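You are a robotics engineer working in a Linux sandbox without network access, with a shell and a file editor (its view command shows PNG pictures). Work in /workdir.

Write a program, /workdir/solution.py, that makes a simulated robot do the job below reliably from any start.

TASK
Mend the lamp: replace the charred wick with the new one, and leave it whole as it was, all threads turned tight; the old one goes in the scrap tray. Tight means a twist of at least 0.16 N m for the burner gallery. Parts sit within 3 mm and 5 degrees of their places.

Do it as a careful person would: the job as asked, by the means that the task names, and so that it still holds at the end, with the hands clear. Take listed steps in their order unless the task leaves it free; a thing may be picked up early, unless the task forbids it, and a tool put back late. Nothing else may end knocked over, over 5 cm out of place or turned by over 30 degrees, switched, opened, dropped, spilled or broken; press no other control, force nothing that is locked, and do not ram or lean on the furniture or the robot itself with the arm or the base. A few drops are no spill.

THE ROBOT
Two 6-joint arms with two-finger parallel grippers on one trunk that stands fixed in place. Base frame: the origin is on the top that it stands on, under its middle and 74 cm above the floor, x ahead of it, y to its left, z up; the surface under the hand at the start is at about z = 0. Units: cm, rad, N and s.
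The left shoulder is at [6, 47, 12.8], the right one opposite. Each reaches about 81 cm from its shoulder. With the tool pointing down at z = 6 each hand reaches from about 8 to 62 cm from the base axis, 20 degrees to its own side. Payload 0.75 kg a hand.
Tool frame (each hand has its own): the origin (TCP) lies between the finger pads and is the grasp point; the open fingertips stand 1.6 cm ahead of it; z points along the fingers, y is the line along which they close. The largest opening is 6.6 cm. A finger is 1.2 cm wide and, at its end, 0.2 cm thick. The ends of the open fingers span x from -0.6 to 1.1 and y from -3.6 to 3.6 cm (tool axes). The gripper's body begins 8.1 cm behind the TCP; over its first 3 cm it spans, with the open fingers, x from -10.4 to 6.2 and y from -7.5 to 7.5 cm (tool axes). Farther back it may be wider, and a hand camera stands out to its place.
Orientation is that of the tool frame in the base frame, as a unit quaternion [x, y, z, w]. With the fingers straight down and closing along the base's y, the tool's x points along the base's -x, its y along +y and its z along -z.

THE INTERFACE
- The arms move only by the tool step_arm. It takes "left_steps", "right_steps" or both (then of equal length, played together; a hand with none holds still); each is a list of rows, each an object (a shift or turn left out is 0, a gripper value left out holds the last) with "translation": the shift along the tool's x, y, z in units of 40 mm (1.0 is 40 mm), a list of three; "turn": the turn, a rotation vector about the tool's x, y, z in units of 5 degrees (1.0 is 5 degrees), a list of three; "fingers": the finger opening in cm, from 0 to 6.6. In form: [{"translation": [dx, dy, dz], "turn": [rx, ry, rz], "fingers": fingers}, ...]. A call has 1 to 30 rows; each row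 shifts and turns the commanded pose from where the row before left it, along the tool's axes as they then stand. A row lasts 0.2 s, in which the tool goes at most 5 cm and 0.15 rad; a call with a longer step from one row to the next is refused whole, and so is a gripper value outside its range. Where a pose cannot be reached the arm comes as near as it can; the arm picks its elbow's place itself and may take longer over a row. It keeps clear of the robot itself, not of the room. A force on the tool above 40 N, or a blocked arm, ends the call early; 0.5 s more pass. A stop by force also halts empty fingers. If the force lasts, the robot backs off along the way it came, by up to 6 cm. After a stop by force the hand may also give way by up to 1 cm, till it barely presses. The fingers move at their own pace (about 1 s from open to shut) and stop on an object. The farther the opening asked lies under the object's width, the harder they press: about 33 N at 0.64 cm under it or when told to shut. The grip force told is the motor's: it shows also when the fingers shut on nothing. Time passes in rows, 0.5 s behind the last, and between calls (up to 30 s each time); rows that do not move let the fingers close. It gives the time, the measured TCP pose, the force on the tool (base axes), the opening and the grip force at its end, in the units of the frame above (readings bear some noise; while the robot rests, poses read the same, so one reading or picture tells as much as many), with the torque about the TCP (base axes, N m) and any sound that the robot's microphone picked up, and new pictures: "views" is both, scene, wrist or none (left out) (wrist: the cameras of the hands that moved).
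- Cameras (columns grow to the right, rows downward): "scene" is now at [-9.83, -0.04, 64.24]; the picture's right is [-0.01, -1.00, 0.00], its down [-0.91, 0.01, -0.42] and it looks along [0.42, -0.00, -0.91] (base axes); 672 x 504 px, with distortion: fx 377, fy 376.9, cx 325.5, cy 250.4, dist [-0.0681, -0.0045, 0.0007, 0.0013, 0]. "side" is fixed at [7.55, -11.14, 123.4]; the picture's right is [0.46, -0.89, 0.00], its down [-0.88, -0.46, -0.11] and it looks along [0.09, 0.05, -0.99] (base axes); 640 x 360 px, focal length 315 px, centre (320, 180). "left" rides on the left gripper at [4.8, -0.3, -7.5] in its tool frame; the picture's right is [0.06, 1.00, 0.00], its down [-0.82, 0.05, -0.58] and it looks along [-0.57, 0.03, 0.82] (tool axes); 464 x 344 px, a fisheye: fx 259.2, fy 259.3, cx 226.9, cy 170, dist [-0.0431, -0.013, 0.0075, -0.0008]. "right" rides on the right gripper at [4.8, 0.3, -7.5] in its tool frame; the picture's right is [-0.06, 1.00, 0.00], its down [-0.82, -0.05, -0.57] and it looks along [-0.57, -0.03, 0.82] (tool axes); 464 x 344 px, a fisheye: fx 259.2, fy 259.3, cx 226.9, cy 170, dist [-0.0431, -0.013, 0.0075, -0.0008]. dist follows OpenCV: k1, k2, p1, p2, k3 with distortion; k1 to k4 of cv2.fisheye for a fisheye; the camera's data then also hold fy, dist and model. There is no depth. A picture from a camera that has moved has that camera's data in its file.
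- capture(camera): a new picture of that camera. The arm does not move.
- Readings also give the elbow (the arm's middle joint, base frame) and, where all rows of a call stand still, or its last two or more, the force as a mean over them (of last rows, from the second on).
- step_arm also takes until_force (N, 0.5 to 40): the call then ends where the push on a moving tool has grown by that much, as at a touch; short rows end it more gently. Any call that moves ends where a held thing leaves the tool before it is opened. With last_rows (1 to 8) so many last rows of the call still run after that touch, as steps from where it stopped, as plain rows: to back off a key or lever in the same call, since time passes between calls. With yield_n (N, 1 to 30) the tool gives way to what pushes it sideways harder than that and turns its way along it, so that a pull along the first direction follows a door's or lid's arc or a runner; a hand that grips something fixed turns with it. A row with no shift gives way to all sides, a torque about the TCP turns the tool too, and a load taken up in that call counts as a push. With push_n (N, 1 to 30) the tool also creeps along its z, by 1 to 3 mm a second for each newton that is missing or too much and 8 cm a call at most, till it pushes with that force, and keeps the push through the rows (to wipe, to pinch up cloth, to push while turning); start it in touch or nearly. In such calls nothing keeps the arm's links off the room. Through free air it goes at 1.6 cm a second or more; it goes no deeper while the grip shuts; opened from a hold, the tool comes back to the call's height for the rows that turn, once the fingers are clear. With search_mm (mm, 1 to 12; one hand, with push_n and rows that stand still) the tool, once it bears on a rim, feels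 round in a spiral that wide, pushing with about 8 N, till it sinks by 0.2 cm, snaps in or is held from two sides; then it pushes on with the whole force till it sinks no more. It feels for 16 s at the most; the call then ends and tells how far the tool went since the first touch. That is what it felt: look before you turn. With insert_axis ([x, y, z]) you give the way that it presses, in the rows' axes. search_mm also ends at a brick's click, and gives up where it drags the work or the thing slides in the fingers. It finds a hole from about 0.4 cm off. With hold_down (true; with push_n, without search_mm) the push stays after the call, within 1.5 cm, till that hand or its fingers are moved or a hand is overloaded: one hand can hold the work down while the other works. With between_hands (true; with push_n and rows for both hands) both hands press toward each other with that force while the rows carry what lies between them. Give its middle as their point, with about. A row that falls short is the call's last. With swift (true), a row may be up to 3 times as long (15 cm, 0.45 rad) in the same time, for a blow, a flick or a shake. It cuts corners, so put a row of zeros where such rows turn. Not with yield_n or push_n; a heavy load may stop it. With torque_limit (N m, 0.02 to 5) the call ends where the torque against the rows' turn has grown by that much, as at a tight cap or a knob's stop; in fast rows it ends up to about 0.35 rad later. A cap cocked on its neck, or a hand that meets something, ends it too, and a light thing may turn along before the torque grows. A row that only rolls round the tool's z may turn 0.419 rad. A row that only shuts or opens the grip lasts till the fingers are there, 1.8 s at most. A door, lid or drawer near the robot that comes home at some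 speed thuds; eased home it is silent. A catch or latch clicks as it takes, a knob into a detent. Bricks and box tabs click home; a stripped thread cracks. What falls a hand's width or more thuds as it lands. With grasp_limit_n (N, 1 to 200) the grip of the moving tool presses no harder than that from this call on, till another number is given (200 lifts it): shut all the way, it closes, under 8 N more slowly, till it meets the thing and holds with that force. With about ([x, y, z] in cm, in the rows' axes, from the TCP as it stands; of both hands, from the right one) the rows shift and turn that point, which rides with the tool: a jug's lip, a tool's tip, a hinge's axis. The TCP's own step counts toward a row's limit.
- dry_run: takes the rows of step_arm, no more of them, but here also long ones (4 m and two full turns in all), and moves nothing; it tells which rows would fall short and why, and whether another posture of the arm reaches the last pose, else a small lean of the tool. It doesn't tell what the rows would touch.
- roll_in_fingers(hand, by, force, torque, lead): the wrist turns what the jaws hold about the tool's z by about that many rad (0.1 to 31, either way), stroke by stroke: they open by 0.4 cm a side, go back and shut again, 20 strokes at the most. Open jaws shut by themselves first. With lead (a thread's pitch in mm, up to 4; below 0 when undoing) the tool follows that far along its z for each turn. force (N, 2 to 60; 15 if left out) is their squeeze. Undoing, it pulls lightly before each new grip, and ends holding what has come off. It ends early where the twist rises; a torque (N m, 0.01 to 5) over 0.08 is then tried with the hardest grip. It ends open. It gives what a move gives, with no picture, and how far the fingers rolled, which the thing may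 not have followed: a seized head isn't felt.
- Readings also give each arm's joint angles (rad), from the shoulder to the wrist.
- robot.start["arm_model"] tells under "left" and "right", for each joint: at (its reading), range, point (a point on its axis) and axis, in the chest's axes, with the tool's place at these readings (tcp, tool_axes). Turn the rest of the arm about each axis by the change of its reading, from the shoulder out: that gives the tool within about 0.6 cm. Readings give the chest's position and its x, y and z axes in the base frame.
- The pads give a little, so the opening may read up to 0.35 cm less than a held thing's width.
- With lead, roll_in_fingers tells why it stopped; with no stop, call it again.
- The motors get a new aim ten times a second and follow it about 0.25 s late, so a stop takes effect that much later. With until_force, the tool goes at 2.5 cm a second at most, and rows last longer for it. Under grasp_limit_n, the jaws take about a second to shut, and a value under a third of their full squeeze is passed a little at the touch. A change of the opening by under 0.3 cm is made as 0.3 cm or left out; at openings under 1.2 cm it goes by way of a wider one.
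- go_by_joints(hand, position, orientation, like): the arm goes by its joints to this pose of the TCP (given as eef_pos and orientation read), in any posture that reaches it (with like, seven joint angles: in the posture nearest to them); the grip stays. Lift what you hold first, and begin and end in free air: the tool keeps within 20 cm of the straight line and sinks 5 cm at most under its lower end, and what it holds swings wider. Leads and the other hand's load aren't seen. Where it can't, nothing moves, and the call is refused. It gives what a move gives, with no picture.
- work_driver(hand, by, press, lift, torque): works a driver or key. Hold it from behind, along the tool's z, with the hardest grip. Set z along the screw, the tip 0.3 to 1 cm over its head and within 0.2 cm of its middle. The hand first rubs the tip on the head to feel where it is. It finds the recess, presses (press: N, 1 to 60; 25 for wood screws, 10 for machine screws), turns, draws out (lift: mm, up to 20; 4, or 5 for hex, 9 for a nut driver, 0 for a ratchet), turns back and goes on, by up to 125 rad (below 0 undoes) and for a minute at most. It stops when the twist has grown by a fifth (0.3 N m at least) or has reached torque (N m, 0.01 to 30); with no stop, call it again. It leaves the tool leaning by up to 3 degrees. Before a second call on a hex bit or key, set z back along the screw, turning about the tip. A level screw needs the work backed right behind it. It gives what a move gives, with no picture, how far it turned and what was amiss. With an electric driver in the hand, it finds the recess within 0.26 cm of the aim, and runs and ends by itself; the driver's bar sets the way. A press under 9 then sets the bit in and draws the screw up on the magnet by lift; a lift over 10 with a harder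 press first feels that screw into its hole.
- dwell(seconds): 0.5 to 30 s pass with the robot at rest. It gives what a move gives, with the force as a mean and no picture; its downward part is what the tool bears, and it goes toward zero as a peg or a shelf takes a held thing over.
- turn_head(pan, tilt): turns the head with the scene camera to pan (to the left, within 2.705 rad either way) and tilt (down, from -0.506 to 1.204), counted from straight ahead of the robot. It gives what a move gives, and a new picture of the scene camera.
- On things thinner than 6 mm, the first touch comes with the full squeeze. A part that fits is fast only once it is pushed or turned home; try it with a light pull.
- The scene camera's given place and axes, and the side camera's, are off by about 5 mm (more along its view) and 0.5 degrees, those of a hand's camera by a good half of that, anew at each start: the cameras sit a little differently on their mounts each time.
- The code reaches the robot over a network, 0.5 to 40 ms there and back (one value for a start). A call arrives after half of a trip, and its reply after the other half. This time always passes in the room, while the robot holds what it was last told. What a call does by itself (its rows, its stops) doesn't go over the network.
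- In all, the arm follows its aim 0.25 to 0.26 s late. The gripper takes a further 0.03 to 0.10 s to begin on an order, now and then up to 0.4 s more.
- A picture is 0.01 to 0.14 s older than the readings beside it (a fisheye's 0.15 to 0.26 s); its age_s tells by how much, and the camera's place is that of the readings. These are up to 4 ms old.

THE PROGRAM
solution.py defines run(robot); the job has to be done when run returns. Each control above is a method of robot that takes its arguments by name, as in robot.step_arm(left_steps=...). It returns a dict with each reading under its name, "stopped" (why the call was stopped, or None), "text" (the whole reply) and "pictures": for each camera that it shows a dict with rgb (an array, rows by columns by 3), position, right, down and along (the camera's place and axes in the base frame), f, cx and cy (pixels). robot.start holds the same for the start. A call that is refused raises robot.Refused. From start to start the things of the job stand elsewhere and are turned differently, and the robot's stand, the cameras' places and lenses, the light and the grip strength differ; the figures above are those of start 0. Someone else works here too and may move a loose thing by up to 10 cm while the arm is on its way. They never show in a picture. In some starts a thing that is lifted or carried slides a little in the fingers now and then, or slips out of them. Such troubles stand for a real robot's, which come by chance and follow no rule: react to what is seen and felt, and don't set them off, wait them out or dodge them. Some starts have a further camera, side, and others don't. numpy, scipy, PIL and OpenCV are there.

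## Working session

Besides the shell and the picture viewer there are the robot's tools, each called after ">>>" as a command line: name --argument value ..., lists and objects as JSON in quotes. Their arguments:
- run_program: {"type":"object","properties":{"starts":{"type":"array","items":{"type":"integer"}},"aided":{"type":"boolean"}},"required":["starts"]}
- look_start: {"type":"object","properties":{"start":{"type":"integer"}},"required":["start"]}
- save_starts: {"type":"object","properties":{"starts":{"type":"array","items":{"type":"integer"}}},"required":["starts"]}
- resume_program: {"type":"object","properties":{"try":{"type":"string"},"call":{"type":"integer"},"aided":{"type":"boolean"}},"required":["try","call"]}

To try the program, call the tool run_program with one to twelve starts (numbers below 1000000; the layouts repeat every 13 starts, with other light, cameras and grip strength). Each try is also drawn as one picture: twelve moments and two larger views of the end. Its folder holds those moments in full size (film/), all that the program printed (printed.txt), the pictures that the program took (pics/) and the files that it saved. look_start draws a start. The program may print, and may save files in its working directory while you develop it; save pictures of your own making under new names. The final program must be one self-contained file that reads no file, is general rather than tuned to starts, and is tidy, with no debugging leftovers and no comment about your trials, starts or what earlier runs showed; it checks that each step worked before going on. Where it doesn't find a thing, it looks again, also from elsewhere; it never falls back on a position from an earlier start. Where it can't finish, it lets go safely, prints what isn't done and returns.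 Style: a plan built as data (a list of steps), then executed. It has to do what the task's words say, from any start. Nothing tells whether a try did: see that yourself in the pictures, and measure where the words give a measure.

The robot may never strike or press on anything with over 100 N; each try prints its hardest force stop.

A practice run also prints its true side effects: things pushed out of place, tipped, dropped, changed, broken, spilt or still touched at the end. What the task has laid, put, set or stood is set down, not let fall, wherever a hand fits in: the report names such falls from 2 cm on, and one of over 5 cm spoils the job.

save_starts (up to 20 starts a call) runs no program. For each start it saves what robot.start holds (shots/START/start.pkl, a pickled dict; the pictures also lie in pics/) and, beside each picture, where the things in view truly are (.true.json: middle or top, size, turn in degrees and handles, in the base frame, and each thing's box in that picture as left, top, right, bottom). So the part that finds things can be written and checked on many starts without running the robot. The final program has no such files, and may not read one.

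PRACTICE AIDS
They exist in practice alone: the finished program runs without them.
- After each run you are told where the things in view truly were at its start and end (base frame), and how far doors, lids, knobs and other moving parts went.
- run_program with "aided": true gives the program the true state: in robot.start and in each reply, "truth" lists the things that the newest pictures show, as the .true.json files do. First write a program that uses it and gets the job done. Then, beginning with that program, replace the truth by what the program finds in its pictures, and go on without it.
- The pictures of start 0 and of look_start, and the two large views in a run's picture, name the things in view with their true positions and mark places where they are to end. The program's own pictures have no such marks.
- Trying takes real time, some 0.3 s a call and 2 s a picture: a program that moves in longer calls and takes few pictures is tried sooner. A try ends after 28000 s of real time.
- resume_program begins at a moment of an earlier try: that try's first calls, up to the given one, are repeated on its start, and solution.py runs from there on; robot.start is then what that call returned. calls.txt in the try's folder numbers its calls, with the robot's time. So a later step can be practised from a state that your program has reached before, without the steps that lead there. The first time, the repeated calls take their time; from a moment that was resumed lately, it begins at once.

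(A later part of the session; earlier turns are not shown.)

```bash
cd /workdir; for f in runs/044_*/detail.txt runs/053_*/detail.txt; do awk -v f=$f '/== 16 /{s=1} /== 17 /{s=0} s&&/ fit #.*shade/{match($0,/moved \[[^]]*\]/); g=g " => " substr($0,RSTART+6,RLENGTH-6) " |"} s&&/feel/{match($0,/past.*F \[[^]]*\]/); g=g " " substr($0,RSTART,RLENGTH)} END{if(g) print substr(f,6,12), g}' $f; done | cut -c1-330; awk '/== 16 /,/== 17 /' runs/053_start72/detail.txt | grep -v "sight12\|pattern" | cut -c1-190 | head -44
```

```text
044_start20/  past 0.04 off [0.52 1.58 0.  ] mm F [-0.06  0.41 11.34] => [-0.21  0.04 -0.02] | past 0.01 off [-0.18  2.03  0.  ] mm F [-0.31  1.15  8.58] => [ 0.07  0.09 -0.04] |
044_start21/  past 0.05 off [0.65 2.15 0.  ] mm F [2.14 6.08 7.77] => [ 0.08  0.16 -0.02] |
044_start22/  past -0.00 off [0.95 1.47 0.  ] mm F [1.12 5.6  6.06] => [0.06 0.06 0.01] |
044_start23/  past -0.66 off [-0.1   0.66  0.  ] mm F [0.44 8.17 6.34] past -0.03 off [-0.35  1.82  0.  ] mm F [-0.07  1.56  6.57] => [-0.    0.17  0.02] |
044_start24/  past 0.06 off [0.66 1.15 0.  ] mm F [0.67 1.51 8.26] => [0.04 0.12 0.01] |
044_start25/  past 0.02 off [1.06 1.68 0.  ] mm F [1.79 4.18 8.92] => [ 0.11  0.07 -0.03] |
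044_start26/  past -0.01 off [0.67 1.44 0.  ] mm F [1.02 6.17 8.1 ] => [ 0.04  0.1  -0.  ] |
044_start28/  past 0.05 off [-0.14  1.39  0.  ] mm F [1.24 0.95 9.49] => [0.16 0.06 0.03] |
044_start29/  past 0.02 off [0.26 0.56 0.  ] mm F [0.74 3.74 6.84] => [ 0.04  0.03 -0.  ] |
044_start30/  past 0.00 off [0.18 1.17 0.  ] mm F [2.56 8.34 6.22] => [0.18 0.01 0.02] |
044_start31/  past -0.01 off [0.3 2.2 0. ] mm F [0.44 3.33 9.58] => [ 0.07  0.06 -0.03] |
053_start58/  past 0.02 off [0.45 1.48 0.  ] mm F [0.97 4.11 8.74] => [0.09 0.12 0.  ] |
053_start61/  past 0.02 off [0.42 1.65 0.  ] mm F [0.75 5.36 7.6 ] => [0.03 0.12 0.01] |
053_start62/  past -0.01 off [0.35 1.2  0.  ] mm F [-1.    1.14  7.39] => [ 0.02  0.15 -0.  ] |
053_start63/  past 0.07 off [1.15 1.17 0.  ] mm F [ 0.48 -0.35  8.96] => [0.11 0.18 0.02] | past -0.08 off [0.06 1.66 0.  ] mm F [-1.    2.44  9.35] => [ 0.03  0.19 -0.  ] |
053_start64/  past 0.02 off [0.34 1.23 0.  ] mm F [0.78 2.77 6.48] => [ 0.15 -0.07 -0.02] |
053_start65/  past 0.05 off [0.23 1.33 0.  ] mm F [1.49 6.43 8.71] => [-0.12  0.16  0.05] | past 0.06 off [-0.1   0.27  0.  ] mm F [0.85 7.68 8.09] => [ 0.05 -0.04  0.  ] |
053_start66/  past 0.04 off [-0.02  1.56  0.  ] mm F [-0.63  2.42  6.82] => [-0.05  0.06  0.01] |
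053_start68/  past 0.04 off [1.71 0.33 0.  ] mm F [2.6  7.14 5.75] => [0.13 0.02 0.01] |
053_start69/  past 0.03 off [0.01 2.21 0.  ] mm F [0.4  3.58 7.98] => [0.07 0.11 0.  ] |
053_start70/  past -0.01 off [0.29 1.86 0.  ] mm F [1.46 6.33 8.16] => [0.07 0.08 0.01] |
053_start72/  past -0.02 off [-0.67  0.71  0.  ] mm F [-1.86  0.85  7.91] => [0.26 0.13 0.02] | past -0.09 off [0.1  1.51 0.  ] mm F [0.38 3.38 8.81] => [ 0.05  0.24 -0.02] | past -0.09 off [1.8  1.71 0.  ] mm F [2.23 1.82 9.44] => [ 0.02  0.06 -0.01] |
== 16 at call 808 t=1482.7 cpu=83
>> put the shade on
     way shade at [35.39 -0.83 -0.14] axis [0. 0. 1.] grade 0 z [ 0.23  0.36 -0.91]
     [809] right travel [33.95 -3.1  13.83] z [ 0.23  0.36 -0.91] q [58. 17. 88.  1. 50. -5.] err [ 0.23 -0.29 -0.24]
     sight2.0 #76 shade: at [35.33 -0.82  3.94] moved [-0.06  0.01 -0.01] tilt [0.28 0.31] n=232 share=0.99 | err [ 0.63 -0.42 -0.16] true tilt 0
     [812] right move [34.7  -1.82 10.65] err [ 0.68 -0.29 -0.97] mm F [ 1.68  1.06 -2.05]
     [814] right move [35.27 -0.93  8.38] err [ 0.28 -0.87 -0.02] mm F [-4.37 -6.75 -1.41]
     [816] right jaws (0, 20) -> 5.7 F [-3.65 -5.86  0.13]
     [818] right move [35.31 -1.02 10.89] err [-0.44  0.78 -1.79] mm F [ 0.37  1.98 -7.23]
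     sight0.8 #77 shade: at [35.34 -0.77  6.31] moved [ 0.06 -0.05  0.01] tilt [ 0.42 -0.03] n=276 share=0.95 | err [ 0.64 -0.47 -0.19] true tilt 0
     [821] right travel [ 17.1  -10.16  35.  ] z [ 0.13  0.4  -0.91] q [75. -9. 79. -0. 85. -5.] err [-0.52 -0.13  0.53]
     sight0.8 #78 shade: at [ 16.66 -10.06  31.1 ] moved [0.   0.01 0.  ] tilt [-0.37 -0.71] n=260 share=0.90 | err [ 0.86 -0.26  0.  ] true tilt 1
     [824] right move [ 17.11 -10.16  34.7 ] err [ 0.07 -0.15  0.93] mm F [-0.12  0.43  0.1 ]
     sight0.8 #79 shade: at [17.2  -9.99 30.36] moved [ 0. -0. -0.] tilt [-0.21 -0.06] n=265 share=0.91 | err [ 0.9  -0.29 -0.04] true tilt 0
     [826] right move [ 17.11 -10.15  34.7 ] err [-0.72 -0.57  0.61] mm F [-0.38  0.38 -0.53]
     [893] right feel (-0.5, 1.5) past -0.02 off [-0.67  0.71  0.  ] mm F [-1.86  0.85  7.91] w 5.68
     [896] right jaws (6.6,) -> 6.59 F [ 0.11  3.22 -1.02]
     [897] right move [ 16.79 -11.08  24.03] err [ 0.47 -0.24  0.96] mm F [-0.23  0.78 -4.97]
     [898] right move [ 16.36 -12.5   27.2 ] err [ 0.67 -1.07  1.91] mm F [ 1.15  0.32 -5.42]
     [899] right travel [ 12.84 -24.34  30.  ] z [ 0.04  0.13 -0.99] q [ 74. -28. 102.   0.  96.  -5.] err [-0.03 -0.06  0.23]
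     fit #80 lamp: at [17.25 -9.99  6.96] moved [ 0.09 -0.01 -0.01] tilt [-0.3  -0.37] n=229 share=0.72 | err [ 0.95 -0.19 -0.04] true tilt 0
     fit #80 lamp: at [ 16.99 -10.17   6.97] moved [-0.26 -0.18  0.01] tilt [-0.21 -0.38] n=68 share=0.80 | err [ 0.69 -0.37 -0.03] true tilt 0
     fit #80 shade: at [ 17.22 -10.07  17.28] moved [0.26 0.13 0.02] tilt [-0.06  0.19] n=145 share=0.77 | err [ 0.82 -0.37 -0.02] true tilt 0
>>   it sits 2.9 mm and 0.2 degrees off its place
     way shade at [ 16.97 -10.21  13.17] axis [0. 0. 1.] grade 0 z [ 0.12  0.41 -0.91]
     [901] right travel [ 16.2  -12.78  27.14] z [ 0.12  0.41 -0.91] q [ 74. -16. 103.   0.  69.  -5.] err [-0.12  0.19 -0.4 ]
     fit #81 lamp: at [17.25 -9.82  6.9 ] moved [ 0.28  0.39 -0.07] tilt [-0.6  -0.59] n=281 share=0.72 | err [ 0.95 -0.02 -0.1 ] true tilt 0
     sight1.0 #81 shade: at [17.19 -9.96 17.28] moved [ 0.01 -0.07  0.09] tilt [-0.11 -0.37] n=194 share=0.73 | err [ 0.79 -0.26 -0.02] true tilt 0
     [904] right move [ 16.83 -11.13  23.99] err [ 0.91 -0.79  0.89] mm F [2.59 7.66 3.68]
     [905] right move [ 17.14 -10.12  21.72] err [-0.89 -0.03  0.13] mm F [-0.07  0.82  4.17]
     [907] right jaws (0, 20) -> 5.7 F [1.47 1.6  4.47]
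     [908] right press 2.2 at [ 17.04 -10.15  21.99] off [-0.1  -0.38  1.3 ] mm turn [ 0.26  0.07 -0.06] F [-0.66  0.82 -6.72] w 5.7
     [909] right press 3.0 at [ 17.13 -10.14  22.06] off [ 0.81 -0.29  1.41] mm turn [ 0.28 -0.35 -0.06] F [ 0.28 -4.04 -5.17] w 5.7
     [910] right press 3.8 at [17.06 -9.95 22.49] off [0.13 1.65 5.08] mm turn [ 1.07 -0.18 -0.08] F [-0.56  2.52 -4.63] w 5.7
     [911] right move [ 17.05 -10.11  24.28] err [-0.29 -0.79 -1.51] mm F [-3.18 -7.49 -6.06]
     [912] right move [ 17.05 -10.11  26.87] err [ 0.42 -0.17 -0.44] mm F [-3.28 -7.15 -6.89]
     [913] right move [ 17.05 -10.11  29.46] err [ 0.82  0.25 -0.97] mm F [-1.15 -7.49 -7.59]
     [914] right move [ 17.05 -10.11  32.05] err [ 0.69 -0.12 -0.32] mm F [-2.34 -7.92 -8.42]
     [915] right move [ 17.05 -10.11  34.64] err [1.67 0.61 0.72] mm F [-1.53 -8.29 -9.46]
     sight0.8 #82 shade: at [17.28 -9.87 30.34] moved [-0.08  0.02  0.01] tilt [-0.58 -0.38] n=270 share=0.93 | err [ 0.88 -0.27 -0.06] true tilt 1
     [917] right travel [ 17.15 -10.04  34.88] z [ 0.12  0.4  -0.91] q [74. -8. 79.  1. 84. -5.] err [-0.02  0.09 -0.09]
     sight0.8 #83 shade: at [17.17 -9.79 30.42] moved [-0.  0.  0.] tilt [-0.13 -0.04] n=272 share=0.93 | err [ 0.87 -0.29  0.02] true tilt 0
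     [920] right move [ 16.9  -10.17  34.58] err [-0.54  0.24  0.75] mm F [0.76 5.59 3.57]
     [987] right feel (-0.5, 1.5) past -0.09 off [0.1  1.51 0.  ] mm F [0.38 3.38 8.81] w 5.7
```

```bash
cd /workdir; ls; wc -l src/*.py; cat src/a_geometry.py src/b_vision.py
```

```text
dev
pics
runs
shots
solution.py
src
start0
view
  124 src/a_geometry.py
  404 src/b_vision.py
   82 src/c_things.py
  299 src/d_arm.py
  133 src/e_room.py
  766 src/f_job.py
 1808 total
import copy
from dataclasses import dataclass

import cv2
import numpy as np
from scipy.sparse import csr_matrix
from scipy.sparse.csgraph import dijkstra
from scipy.spatial import ConvexHull
from scipy.spatial.distance import cdist
from scipy.spatial.transform import Rotation

UP = np.array([0.0, 0.0, 1.0])
norm = np.linalg.norm


class Trouble(Exception):
    """A step did not work."""


# ---------------------------------------------------------------- geometry

def turn_by(vector):
    return Rotation.from_rotvec(vector).as_matrix()


def turn_of(matrix):
    return Rotation.from_matrix(matrix).as_rotvec()


def turn_onto(a, b):
    """The least rotation that takes the unit vector a to b."""
    c = np.cross(a, b)
    return turn_by(c * np.arctan2(norm(c), a @ b) / max(norm(c), 1e-12))


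def degrees_between(a, b):
    return np.degrees(np.arctan2(norm(np.cross(a, b)), a @ b))


def level(azimuth):
    """The level unit vector at an azimuth in degrees."""
    return np.stack([np.cos(np.radians(azimuth)), np.sin(np.radians(azimuth)), np.zeros(np.shape(azimuth))], -1)


def flat(point):
    return np.array([point[0], point[1], 0.0])


def tool_frame(azimuth, lean, roll=0.0):
    """Fingers that lean from straight down toward an azimuth and roll about themselves (degrees)."""
    angles = np.stack(np.broadcast_arrays(azimuth, 180 - lean, roll), -1)
    return Rotation.from_euler('ZYZ', angles, degrees=True).as_matrix()


def frame_along(axis):
    x = np.cross([0, 1, 0] if abs(axis[1]) < 0.9 else [1, 0, 0], axis)
    x /= norm(x)
    return np.c_[x, np.cross(axis, x), axis]


def combinations(*choices):
    """An array with a row for each way to take one value from each of the choices."""
    return np.stack(np.meshgrid(*choices, indexing='ij'), -1).reshape(-1, len(choices))


def disc_points(centre, radius, step):
    """A level grid of points round a centre."""
    ticks = np.arange(-(radius // step), radius // step + 1) * step
    grid = combinations(ticks, ticks, [0.0])
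    return centre + grid[norm(grid, axis=1) <= radius + 1e-6]


def depth_in(sides, points):
    """How far points lie inside a convex figure, given as ConvexHull gives its sides; negative outside."""
    size = sides.shape[1] - 1
    return -(points[..., :size] @ sides[:, :size].T + sides[:, size]).max(-1)


def least_squares(residuals, x, robust, rounds, scale):
    """Gauss-Newton; outliers among the first `robust` residuals count less."""
    for _ in range(rounds):
        r = residuals(x)
        jac = np.stack([(residuals(x + 1e-5 * e) - r) * 1e5 for e in np.eye(len(x))], 1)
        weight = np.ones(len(r))
        weight[:robust] = 1 / (1 + (r[:robust] / scale) ** 2)
        x = x - np.linalg.solve((jac.T * weight) @ jac + 1e-6 * np.eye(len(x)), (jac.T * weight) @ r)
    return x


@dataclass
class Pose:
    """Where a round thing is: the middle of its foot, and its axis."""
    foot: np.ndarray
    axis: np.ndarray

    def at(self, height):
        return self.foot + height * self.axis

    def tilt(self):
        return degrees_between(self.axis, UP)

    def stands(self):
        return self.tilt() < 12

    def moved(self, shift):
        return Pose(self.foot + shift, self.axis)

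    def upright(self, height):
        """The upright pose that shares with this one the point at a height on its axis."""
        return Pose(self.at(height) - height * UP, UP)

    def tipped(self, turn, height):
        """This pose, turned about the point at a height on its axis."""
        axis = turn_by(turn) @ self.axis
        return Pose(self.at(height) - height * axis, axis)

    def out_of(self, origin, frame):
        """This pose, given in a frame, in the frame's parent."""
        return Pose(origin + frame @ self.foot, frame @ self.axis)

    def into(self, origin, frame):
        return Pose(frame.T @ (self.foot - origin), frame.T @ self.axis)


# ---------------------------------------------------------------- cameras and outlines

class Picture:
    """A picture with its camera's place and lens."""

    def __init__(self, data):
        self.rgb = data['rgb']
        self.place = np.array(data['position'], float)
        self.frame = Rotation.from_matrix(np.array([data['right'], data['down'], data['along']]).T).as_matrix()
        self.focal = np.array([data['f'], data.get('fy', data['f'])])
        self.centre = np.array([data['cx'], data['cy']])
        self.fisheye = data.get('model') == 'fisheye'
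        self.dist = np.array(data.get('dist', [0] * 5), float)
        self.size = np.array(self.rgb.shape[1::-1])
        self.hidden = np.zeros(self.rgb.shape[:2], bool)

    def seen_from(self, place, frame):
        other = copy.copy(self)
        other.place, other.frame = place, frame
        return other

    def masked(self, mask):
        other = copy.copy(self)
        other.hidden = self.hidden | (cv2.resize(mask.astype(np.uint8), self.rgb.shape[1::-1]) > 0)
        return other

    def blurred(self, sigma):
        return cv2.GaussianBlur(self.rgb.astype(np.float32), (0, 0), sigma)

    def _radial(self, square):
        k = self.dist
        if self.fisheye:
            return 1 + square * (k[0] + square * (k[1] + square * (k[2] + square * k[3])))
        return 1 + square * (k[0] + square * (k[1] + square * k[4]))

    def _distort(self, local):
        if self.fisheye:
            r = np.maximum(np.hypot(local[..., 0], local[..., 1]), 1e-9)
            angle = np.arctan2(r, local[..., 2])
            return local[..., :2] * (angle * self._radial(np.minimum(angle, 1.5) ** 2) / r)[..., None]
        x, y = np.moveaxis(local[..., :2] / np.maximum(local[..., 2:], 1e-3), -1, 0)
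        square = x * x + y * y
        gain, (p1, p2) = self._radial(np.minimum(square, 2.5)), self.dist[2:4]
        return np.stack([x * gain + 2 * p1 * x * y + p2 * (square + 2 * x * x),
                         y * gain + 2 * p2 * x * y + p1 * (square + 2 * y * y)], -1)

    def pixels(self, points):
        return self._distort((points - self.place) @ self.frame) * self.focal + self.centre

    def rays(self, pixels):
        bent = (np.asarray(pixels, float) - self.centre) / self.focal
        if self.fisheye:
            angle = r = np.maximum(norm(bent, axis=-1, keepdims=True), 1e-9)
            for _ in range(10):
                angle = r / self._radial(angle ** 2)
            local = np.concatenate([bent * np.sin(angle) / r, np.cos(angle)], -1)
        else:
            local = np.concatenate([bent, np.ones_like(bent[..., :1])], -1)
            for _ in range(10):
                local[..., :2] += bent - self._distort(local)
        return local / norm(local, axis=-1, keepdims=True) @ self.frame.T

    def on_level(self, pixels, height):
        rays = self.rays(pixels)
        return self.place + rays * (height - self.place[2]) / np.minimum(rays[..., 2:], -1e-3)

    def shows(self, pixels):
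        index = np.clip(np.round(pixels), 0, self.size - 1).astype(int)
        inside = ((pixels > 3) & (pixels < self.size - 4)).all(-1)
        return inside & ~self.hidden[index[..., 1], index[..., 0]]


# An edge between two materials is sought in the difference of their tints (R, G, B).
# Edges of 'vague' surfaces are not used; those of mirroring ones may have either sign.
TINTS = {'plain': (0, 0, 0), 'vague': (0, 0, 0), 'mirror': (0, 0, 0), 'bevel': (0, 0, 0),
         'brass': (1, 0, -1), 'gilt': (1.5, 0.5, -0.5), 'green': (-1, 1, 0), 'blue': (-1.3, -0.3, 0.7),
         'white': (0.5, 0.5, 0.5), 'dark': (-0.5, -0.5, -0.5)}
MATERIALS = list(TINTS)
TINT = np.array(list(TINTS.values()), float)
VAGUE = MATERIALS.index('vague')
MIRRORING = [MATERIALS.index('mirror'), MATERIALS.index('bevel')]
GREY = np.full(3, 3 ** -0.5)


class Shape:
    """A turned body. A profile lists (radius, height) corners; a material holds from its corner on."""

    def __init__(self, *profiles):
        self.profiles = profiles
        bands, material = [], 'plain'
        for profile in profiles:
            for a, b in zip(profile, profile[1:]):
                material = a[2] if len(a) > 2 else material
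                bands.append((*a[:2], b[0], b[1] + 1e-3 * (abs(b[1] - a[1]) < 1e-3), MATERIALS.index(material)))
        self.bands = np.array(bands)
        self.circles = np.unique([c[:2] for profile in profiles for c in profile if c[0] > 0], axis=0)
        self.radius, self.height = self.circles.max(0)

    def carrying(self, other, height):
        raised = [[(c[0], c[1] + height, *c[2:]) for c in profile] for profile in other.profiles]
        return Shape(*self.profiles, *raised)

    def resting(self, place, tilt, yaw):
        """Its pose when its middle is over a place and it rests at that height, tipped toward a yaw (degrees)."""
        axis = tool_frame(yaw, 180 - tilt)[..., 2]
        lowest = (np.stack([-norm(axis[..., :2], axis=-1), axis[..., 2]], -1) @ self.circles.T).min(-1, keepdims=True)
        return Pose(place - axis * [1, 1, 0] * self.height / 2 - lowest * UP, axis)

    def skin(self, count):
        """Points spread evenly over its outside, the ends closed, and their normals."""
        heights = np.linspace(0.01, self.height - 0.01, 60)
        r0, z0, r1, z1, _ = self.bands.T
        share = (heights[:, None] - z0) / (z1 - z0)
        radii = np.where((share >= 0) & (share <= 1), r0 + share * (r1 - r0), 0).max(1)
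        profile = np.c_[np.r_[0, radii, 0], np.r_[0, heights, self.height]]
        profile = np.linspace(profile[:-1], profile[1:], 20, axis=1, endpoint=False).reshape(-1, 2)
        steps = np.diff(profile, axis=0)
        areas = np.cumsum(norm(steps, axis=1) * profile[1:, 0])
        index = np.searchsorted(areas, (np.arange(count) + 0.5) / count * areas[-1])
        out, (r, z), (dr, dz) = level(137.5 * np.arange(count)), profile[index].T[..., None], steps[index].T[..., None]
        return r * out + z * UP, (dz * out - dr * UP) / np.hypot(dr, dz)

    def hit(self, pose, eye, rays):
        """How far each ray goes till it meets the body, and the material there."""
        frame = frame_along(pose.axis)
        o, d = (eye - pose.foot) @ frame, rays @ frame
        r0, z0, r1, z1, material = self.bands.T
        slope = (r1 - r0) / (z1 - z0)
        wide = r0 + slope * (o[2] - z0)
        a = (d[:, :2] ** 2).sum(1, keepdims=True) - (d[:, 2:] * slope) ** 2
        b = (d[:, :2] @ o[:2])[:, None] - d[:, 2:] * wide * slope
        square = b * b - a * (o[:2] @ o[:2] - wide * wide)
        a = np.where(np.abs(a) < 1e-12, 1e-12, a)
        reach = np.full(a.shape, np.inf)
        for sign in (-1, 1):
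            t = (sign * np.sqrt(np.maximum(square, 0)) - b) / a
            along = (o[2] + t * d[:, 2:] - z0) / (z1 - z0)
            reach = np.minimum(reach, np.where((square > 0) & (along >= 0) & (along <= 1) & (t > 0), t, np.inf))
        nearest = reach.min(1)
        return nearest, np.where(np.isfinite(nearest), material[reach.argmin(1)], 0).astype(int)

    def curves(self, eye, spacing):
        """Points and tangents on the circles and silhouettes, `spacing` rad apart as seen from the eye."""
        points, tangents = [], []
        for r, z in self.circles:
            count = int(np.clip(2 * np.pi * r / norm(eye - z * UP) / spacing, 16, 200))
            a = np.arange(count) * 2 * np.pi / count
            points.append(np.c_[r * np.cos(a), r * np.sin(a), np.full(count, z)])
            tangents.append(np.c_[-np.sin(a), np.cos(a), np.zeros(count)])
        for r0, z0, r1, z1, _ in self.bands:
            cosine = (r0 + (r1 - r0) / (z1 - z0) * (eye[2] - z0)) / max(norm(eye[:2]), 1e-6)
            for sign in (-1, 1) if abs(cosine) < 1 else ():
                out = level(np.degrees(np.arctan2(eye[1], eye[0]) + sign * np.arccos(cosine)))
                start, run = r0 * out + z0 * UP, (r1 - r0) * out + (z1 - z0) * UP
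                count = int(norm(np.cross(run, start - eye)) / norm(start - eye) ** 2 / spacing + 0.5)
                points.append(start + (np.arange(count)[:, None] + 0.5) / max(count, 1) * run)
                tangents.append(np.tile(run / norm(run), (count, 1)))
        return np.vstack(points), np.vstack(tangents)


@dataclass
class Edges:
    """Points of an outline: in space, in the picture, their normals there, and what the edge looks like."""
    points: np.ndarray
    pixels: np.ndarray
    normals: np.ndarray
    tints: np.ndarray
    either_sign: np.ndarray

    def only(self, keep):
        return Edges(*(values[keep] for values in vars(self).values()))


def normals_of(picture, points, tangents):
    along = picture.pixels(points + 0.01 * tangents) - picture.pixels(points)
    return along[..., ::-1] * [1, -1] / np.maximum(norm(along, axis=-1, keepdims=True), 1e-12)


def outline(picture, shape, pose, others=(), gap=4.0):
    """The edges that a shape turns to the camera; `others` are the (shape, pose) round it."""
    frame, eye = frame_along(pose.axis), picture.place
    points, tangents = shape.curves((eye - pose.foot) @ frame, gap / picture.focal[0])
    points, tangents = points @ frame.T + pose.foot, tangents @ frame.T
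    reach = norm(points - eye, axis=1)
    open_to_view = shape.hit(pose, eye, (points - eye) / reach[:, None])[0] > reach - 0.15
    points, tangents, reach = points[open_to_view], tangents[open_to_view], reach[open_to_view]
    pixels, normals = picture.pixels(points), normals_of(picture, points, tangents)
    sides, covered = [], np.zeros(len(points), bool)
    for shift in (-0.4, 0.4):
        rays = picture.rays(np.clip(pixels + shift * normals, -100, picture.size + 100))
        depth, material = shape.hit(pose, eye, rays)
        for other, other_pose in others:
            other_depth, other_material = other.hit(other_pose, eye, rays)
            covered |= other_depth < reach - 0.1
            material, depth = np.where(other_depth < depth, other_material, material), np.minimum(depth, other_depth)
        sides.append(material)
    tints = TINT[sides[1]] - TINT[sides[0]]
    either_sign = np.isin(sides, MIRRORING).any(0) & (norm(tints, axis=1) < 1.2)
    tints[either_sign] = GREY
    usable = (sides[0] != sides[1]) & (np.array(sides) != VAGUE).all(0) & (norm(tints, axis=1) > 0.1) & ~covered
    tints /= np.maximum(norm(tints, axis=1, keepdims=True), 1e-9)
    return Edges(points, pixels, normals, tints, either_sign).only(usable)


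def sample(image, pixels):
    pixels = pixels.astype(np.float32)
    return cv2.remap(image, pixels[..., 0], pixels[..., 1], cv2.INTER_CUBIC, borderMode=cv2.BORDER_REPLICATE)


def seek_edges(image, edges, reach, floor=2.0):
    """For each point, the pixel of the best edge within reach along its normal, and its strength (0: none)."""
    shifts = np.arange(-reach - 1, reach + 1.01, 0.5)
    line = edges.pixels[:, None] + shifts[:, None] * edges.normals[:, None]
    aside = edges.normals[:, None, ::-1] * [1, -1]
    values = np.einsum('nsc,nc->ns', sum(sample(image, line + k * aside) for k in (-1.2, 0, 1.2)) / 3, edges.tints)
    slope = values[:, 2:] - values[:, :-2]
    slope[edges.either_sign] = np.abs(slope[edges.either_sign])
    before, here, after, shifts = slope[:, :-2], slope[:, 1:-1], slope[:, 2:], shifts[2:-2]
    peaks = (here >= before) & (here > after) & (here > floor)
    merit = peaks * np.sqrt(np.abs(here)) * np.exp(-(shifts / reach) ** 2)
    best = np.arange(len(merit)), merit.argmax(1)
    a, b, c, found = before[best], here[best], after[best], peaks[best]
    shift = np.where(found, shifts[best[1]] + 0.25 * (a - c) / np.minimum(a - 2 * b + c, -1e-6), 0)
    return edges.pixels + shift[:, None] * edges.normals, b * found


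@dataclass
class Sighting(Pose):
    """A fitted pose, with how many of the outline's points met an edge, and their share."""
    count: int = 0
    share: float = 0.0


def fit_shape(picture, shape, pose, others=(), reach=8, shift=2.0, tilt=5.0):
    """Pull the outline onto the picture's edges; shift (cm) and tilt (degrees) tell how sure the pose is."""
    image, middle = picture.blurred(0.6), 0.7 * shape.height
    first, trust = pose, np.r_[np.ones(3) / np.square(shift), np.ones(2) / np.radians(tilt) ** 2]
    for reach in [r for r in (12, 8, 6, 4, 3) if r <= reach] + [2, 2]:
        edges = outline(picture, shape, pose, others)
        edges = edges.only(picture.shows(edges.pixels))
        if len(edges.points) < 8:
            return Sighting(first.foot, first.axis)
        targets, strength = seek_edges(image, edges, reach)
        arms = edges.points - pose.at(middle)
        for round_ in range(4):
            points, across = arms + pose.at(middle), frame_along(pose.axis)[:, :2]
            pixels = picture.pixels(points)
            miss = ((targets - pixels) * edges.normals).sum(1)
            pull = np.stack([((picture.pixels(points + 1e-3 * e) - pixels) * edges.normals).sum(1) * 1e3
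                             for e in np.eye(3)], 1)
            jac = np.c_[pull, np.cross(arms, pull) @ across]
            weight = np.minimum(strength / 8, 1) / (1 + (miss / max(0.5, reach / (2 + round_))) ** 2) ** 2
            back = np.r_[first.at(middle) - pose.at(middle), np.cross(pose.axis, first.axis) @ across]
            move = np.linalg.solve((jac.T * weight) @ jac + np.diag(trust), (jac.T * weight) @ miss + trust * back)
            turn = turn_by(across @ move[3:])
            arms, axis = arms @ turn.T, turn @ pose.axis
            pose = Pose(pose.at(middle) + move[:3] - middle * axis, axis)
    met = (strength > 0) & (np.abs(miss) < 1)
    return Sighting(pose.foot, pose.axis, int(met.sum()), float(met.mean()))


def slopes_of(picture, blur):
    return np.stack([cv2.Sobel(picture.blurred(blur), cv2.CV_32F, *way) for way in ((1, 0), (0, 1))], -1) * blur / 8


def match_scores(picture, slopes, edges, shifts):
    """How well an outline meets the picture's slopes when it is moved by each of the shifts."""
    pixels = picture.pixels(edges.points + shifts[:, None])
    u, v = np.moveaxis(np.clip(np.round(pixels), 0, picture.size - 1).astype(int), -1, 0)
    slope = np.einsum('snck,nc->snk', slopes[v, u], edges.tints.astype(np.float32))
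    across = (slope * edges.normals).sum(-1)
    along = np.abs((slope * edges.normals[:, ::-1] * [1, -1]).sum(-1))
    across = np.where(edges.either_sign, np.abs(across), across) - 0.7 * along
    shown = picture.shows(pixels)
    return (np.clip(across / 6, -1 / 3, 1) * shown).sum(1) / (shown.sum(1) + 1) ** 0.7


def search_shape(pictures, shape, guesses, radius, others=(), least_blur=0.8):
    """Slide a shape on its level within a radius of each guessed pose; the poses where it matches, best first."""
    cell = min(norm(guesses[0].at(shape.height) - picture.place) / picture.focal[0] for picture in pictures)
    blur = float(np.clip(shape.radius / cell / 16, least_blur, 2.5))
    step, patch, found = 1.3 * blur * cell, max(2.0, 45 * cell), []
    slopes = [slopes_of(picture, blur) for picture in pictures]
    for guess in guesses:
        near = []
        for centre in disc_points(guess.foot, radius + 0.7 * patch, 1.4 * patch):
            shifts, scores = disc_points(np.zeros(3), patch, step), []
            shifts = shifts[norm(centre + shifts - guess.foot, axis=1) <= radius]
            for picture, slope in zip(pictures, slopes) if len(shifts) else ():
                edges = outline(picture, shape, Pose(centre, guess.axis), others, gap=3 * blur)
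                if len(edges.points) >= 8 and picture.shows(edges.pixels).any():
                    scores.append(match_scores(picture, slope, edges, shifts))
            if scores:
                near.append((sum(scores).max(), Pose(centre + shifts[sum(scores).argmax()], guess.axis)))
        found += [(score, pose) for score, pose in near
                  if not any(more > score and norm(pose.foot - other.foot) < 0.7 * shape.radius for more, other in near)]
    return [pose for _, pose in sorted(found, key=lambda item: -item[0])]


def sight(picture, shape, guesses, radius, others=(), shift=0.3, tilt=5.0):
    """The best fit of a shape within a radius of the guessed poses; then it is tried nearer and farther."""
    def best_of(poses, reach):
        fits = [fit_shape(picture, shape, pose, others, reach, shift, tilt) for pose in poses]
        return max(fits, key=lambda fit: fit.share * fit.count ** 0.3, default=Sighting(guesses[0].foot, UP))

    away, tried = guesses[0].at(shape.height) - picture.place, len(guesses) * (3 if radius > 2.5 else 1)
    best = best_of(search_shape([picture], shape, guesses, radius, others)[:tried],
                   int(np.clip(shape.radius * picture.focal[0] / norm(away) / 6, 3, 12)))
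    ray = best.at(shape.height) - picture.place
    return best_of([best.moved(depth * shift * ray / norm(ray)) for depth in (0, -0.6, 0.6, -1.2, 1.2, -1.8, 1.8)], 2)


def sight_in_all(pictures, shape, guesses, radius):
    """The (score, Pose) at which a shape's outline matches best in several pictures together."""
    slopes, found, middle = [slopes_of(picture, 0.8) for picture in pictures], [(0.0, guesses[0])], shape.height / 2
    for pose in search_shape(pictures, shape, guesses, radius, least_blur=1.2 if radius < 6 else 2)[:30]:
        fits = [fit_shape(picture, shape, pose, (), max(3, 1.7 * shape.radius), shape.radius / 12, 4) for picture in pictures]
        scores = [match_scores(picture, slope, outline(picture, shape, fit), np.zeros((1, 3)))
                  for picture, slope, fit in zip(pictures, slopes, fits)]
        axis = sum(fit.axis for fit in fits)
        centre = np.median([fit.at(middle) for fit in fits], 0)
        found.append((np.mean(scores), Pose(centre - middle * axis / norm(axis), axis / norm(axis))))
    return max(found, key=lambda item: item[0])


def glassiness(picture):
    """How much (-1 to 1) each pixel has the green tinge of glass rather than the grey of the bench."""
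    colours = picture.blurred(1.2) + 4
    grey = ~picture.hidden & (colours.min(2) > 0.75 * colours.max(2))
    ratios = colours / np.median(colours[grey], 0) if grey.any() else colours
    green, pale = ratios @ [-0.62, 0.8, -0.18] / np.maximum(ratios.mean(2), 0.6), ratios.min(2) / ratios.max(2)
    return np.where(pale < 0.4, -1, np.clip(green / 0.02 - 1, np.where(pale < 0.85, 0, -1), 1) * (pale > 0.55))


def sight_glass(pictures, shape, rests, spread):
    """The (score, Pose) in which a shape covers most glass; the best rests (x, y, z, tilt, yaw) are varied in turn."""
    def scores_of(rests, count):
        pose, frames = shape.resting(rests[:, :3], *rests.T[3:]), tool_frame(rests[:, 4], 180 - rests[:, 3])
        points, normals = (vectors @ np.swapaxes(frames, 1, 2) for vectors in shape.skin(count))
        points, total = points + pose.foot[:, None], 0
        for picture, image in zip(pictures, images):
            pixels, rays = picture.pixels(points), points - picture.place
            u, v = np.moveaxis(np.clip(np.round(pixels), 0, picture.size - 1).astype(int), -1, 0)
            facing = np.abs((rays * normals).sum(-1)) / norm(rays, axis=-1)
            total += 2 * (image[v, u] * picture.shows(pixels) * facing).mean(1)
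        return total / len(pictures)

    images, random = [glassiness(picture) for picture in pictures], np.random.default_rng(0)
    scores = np.concatenate([scores_of(batch, 55) for batch in np.array_split(rests, 40)])
    for width in np.geomspace(1, 0.15, 10):
        best = rests[np.argsort(-scores)[:int(80 * width)]]
        rests = np.vstack([best] + [best + width * random.normal(0, spread, best.shape) for _ in range(15)])
        scores = scores_of(rests, 377)
    rest = rests[scores.argmax()]
    return scores.max(), shape.resting(rest[:3], *rest[3:])


def top_view(picture, centre, half, height, cell):
    """The picture laid on a level: colours (rows along x), where they are valid, and the places of the cells."""
    ticks = np.arange(-half, half + cell / 2, cell)
    places = flat(centre) + np.stack(np.meshgrid(ticks, ticks, [height], indexing='ij'), -1)[:, :, 0]
    pixels = picture.pixels(places)
    return np.maximum(sample(picture.blurred(0.6), pixels), 0), picture.shows(pixels), places


def find_pattern(picture, patches, centre, radius, height, yaws, cell, bench):
    """Correlate a flat pattern of (x0, x1, y0, y1, brightness) patches with the picture: (score, place, yaw)."""
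    half = max(np.hypot(max(map(abs, p[:2])), max(map(abs, p[2:4]))) for p in patches) // cell * cell
    colours, valid, places = top_view(picture, centre, radius + half, height, cell)
    valid = valid.astype(np.float32)
    light = np.log(colours.min(2) + 20) * valid
    near = (norm(places - centre, axis=2) <= radius) & (depth_in(bench, places) > 4)
    x, y = np.meshgrid(*[np.arange(-half, half + cell / 2, cell)] * 2, indexing='ij')
    best = (0.0, centre, 0.0)
    for yaw in yaws:
        c, s = level(yaw)[:2]
        u, v = c * x + s * y, c * y - s * x
        pattern, mask = np.zeros(x.shape, np.float32), np.zeros(x.shape, np.float32)
        for x0, x1, y0, y1, brightness in patches:
            inside = (u > x0) & (u < x1) & (v > y0) & (v < y1)
            pattern[inside], mask[inside] = brightness, 1
        n, p, pp, i, ii, ip = (cv2.filter2D(image, -1, kernel, borderType=cv2.BORDER_CONSTANT) for image, kernel in (
            (valid, mask), (valid, pattern), (valid, pattern ** 2), (light, mask), (light ** 2, mask), (light, pattern)))
        n = np.maximum(n, 1)
        spread = (np.abs(pp - p * p / n) + 0.1 * mask.sum() * pattern[mask > 0].var()) * (np.abs(ii - i * i / n) + 0.01 * n)
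        scores = (ip - i * p / n) / np.sqrt(spread) * np.sqrt(n / mask.sum()) * near
        if scores.max() > best[0]:
            best = (scores.max(), flat(places.reshape(-1, 3)[scores.argmax()]), yaw)
    return best


def find_bench(picture, centre):
    """The sides of the bench top: the hull of what has the colour that prevails round the centre."""
    colours, valid, places = top_view(picture, centre, 70, 0.0, 1.0)
    total = colours.sum(2) + 1
    hue, near = colours / total[..., None], valid & (norm(places - centre, axis=2) < 25)
    alike = (norm(hue - np.median(hue[near], 0), axis=2) < 0.03) & (np.abs(np.log(total / np.median(total[near]))) < 0.5)
    alike = cv2.morphologyEx((alike & valid).astype(np.uint8), cv2.MORPH_OPEN, np.ones((3, 3), np.uint8))
    labels = cv2.connectedComponents(alike)[1]
    sizes = np.bincount(labels[near], minlength=labels.max() + 1)
    sizes[0] = 0
    return ConvexHull(places[sizes[labels] > 0.1 * sizes.max()][:, :2]).equations
```

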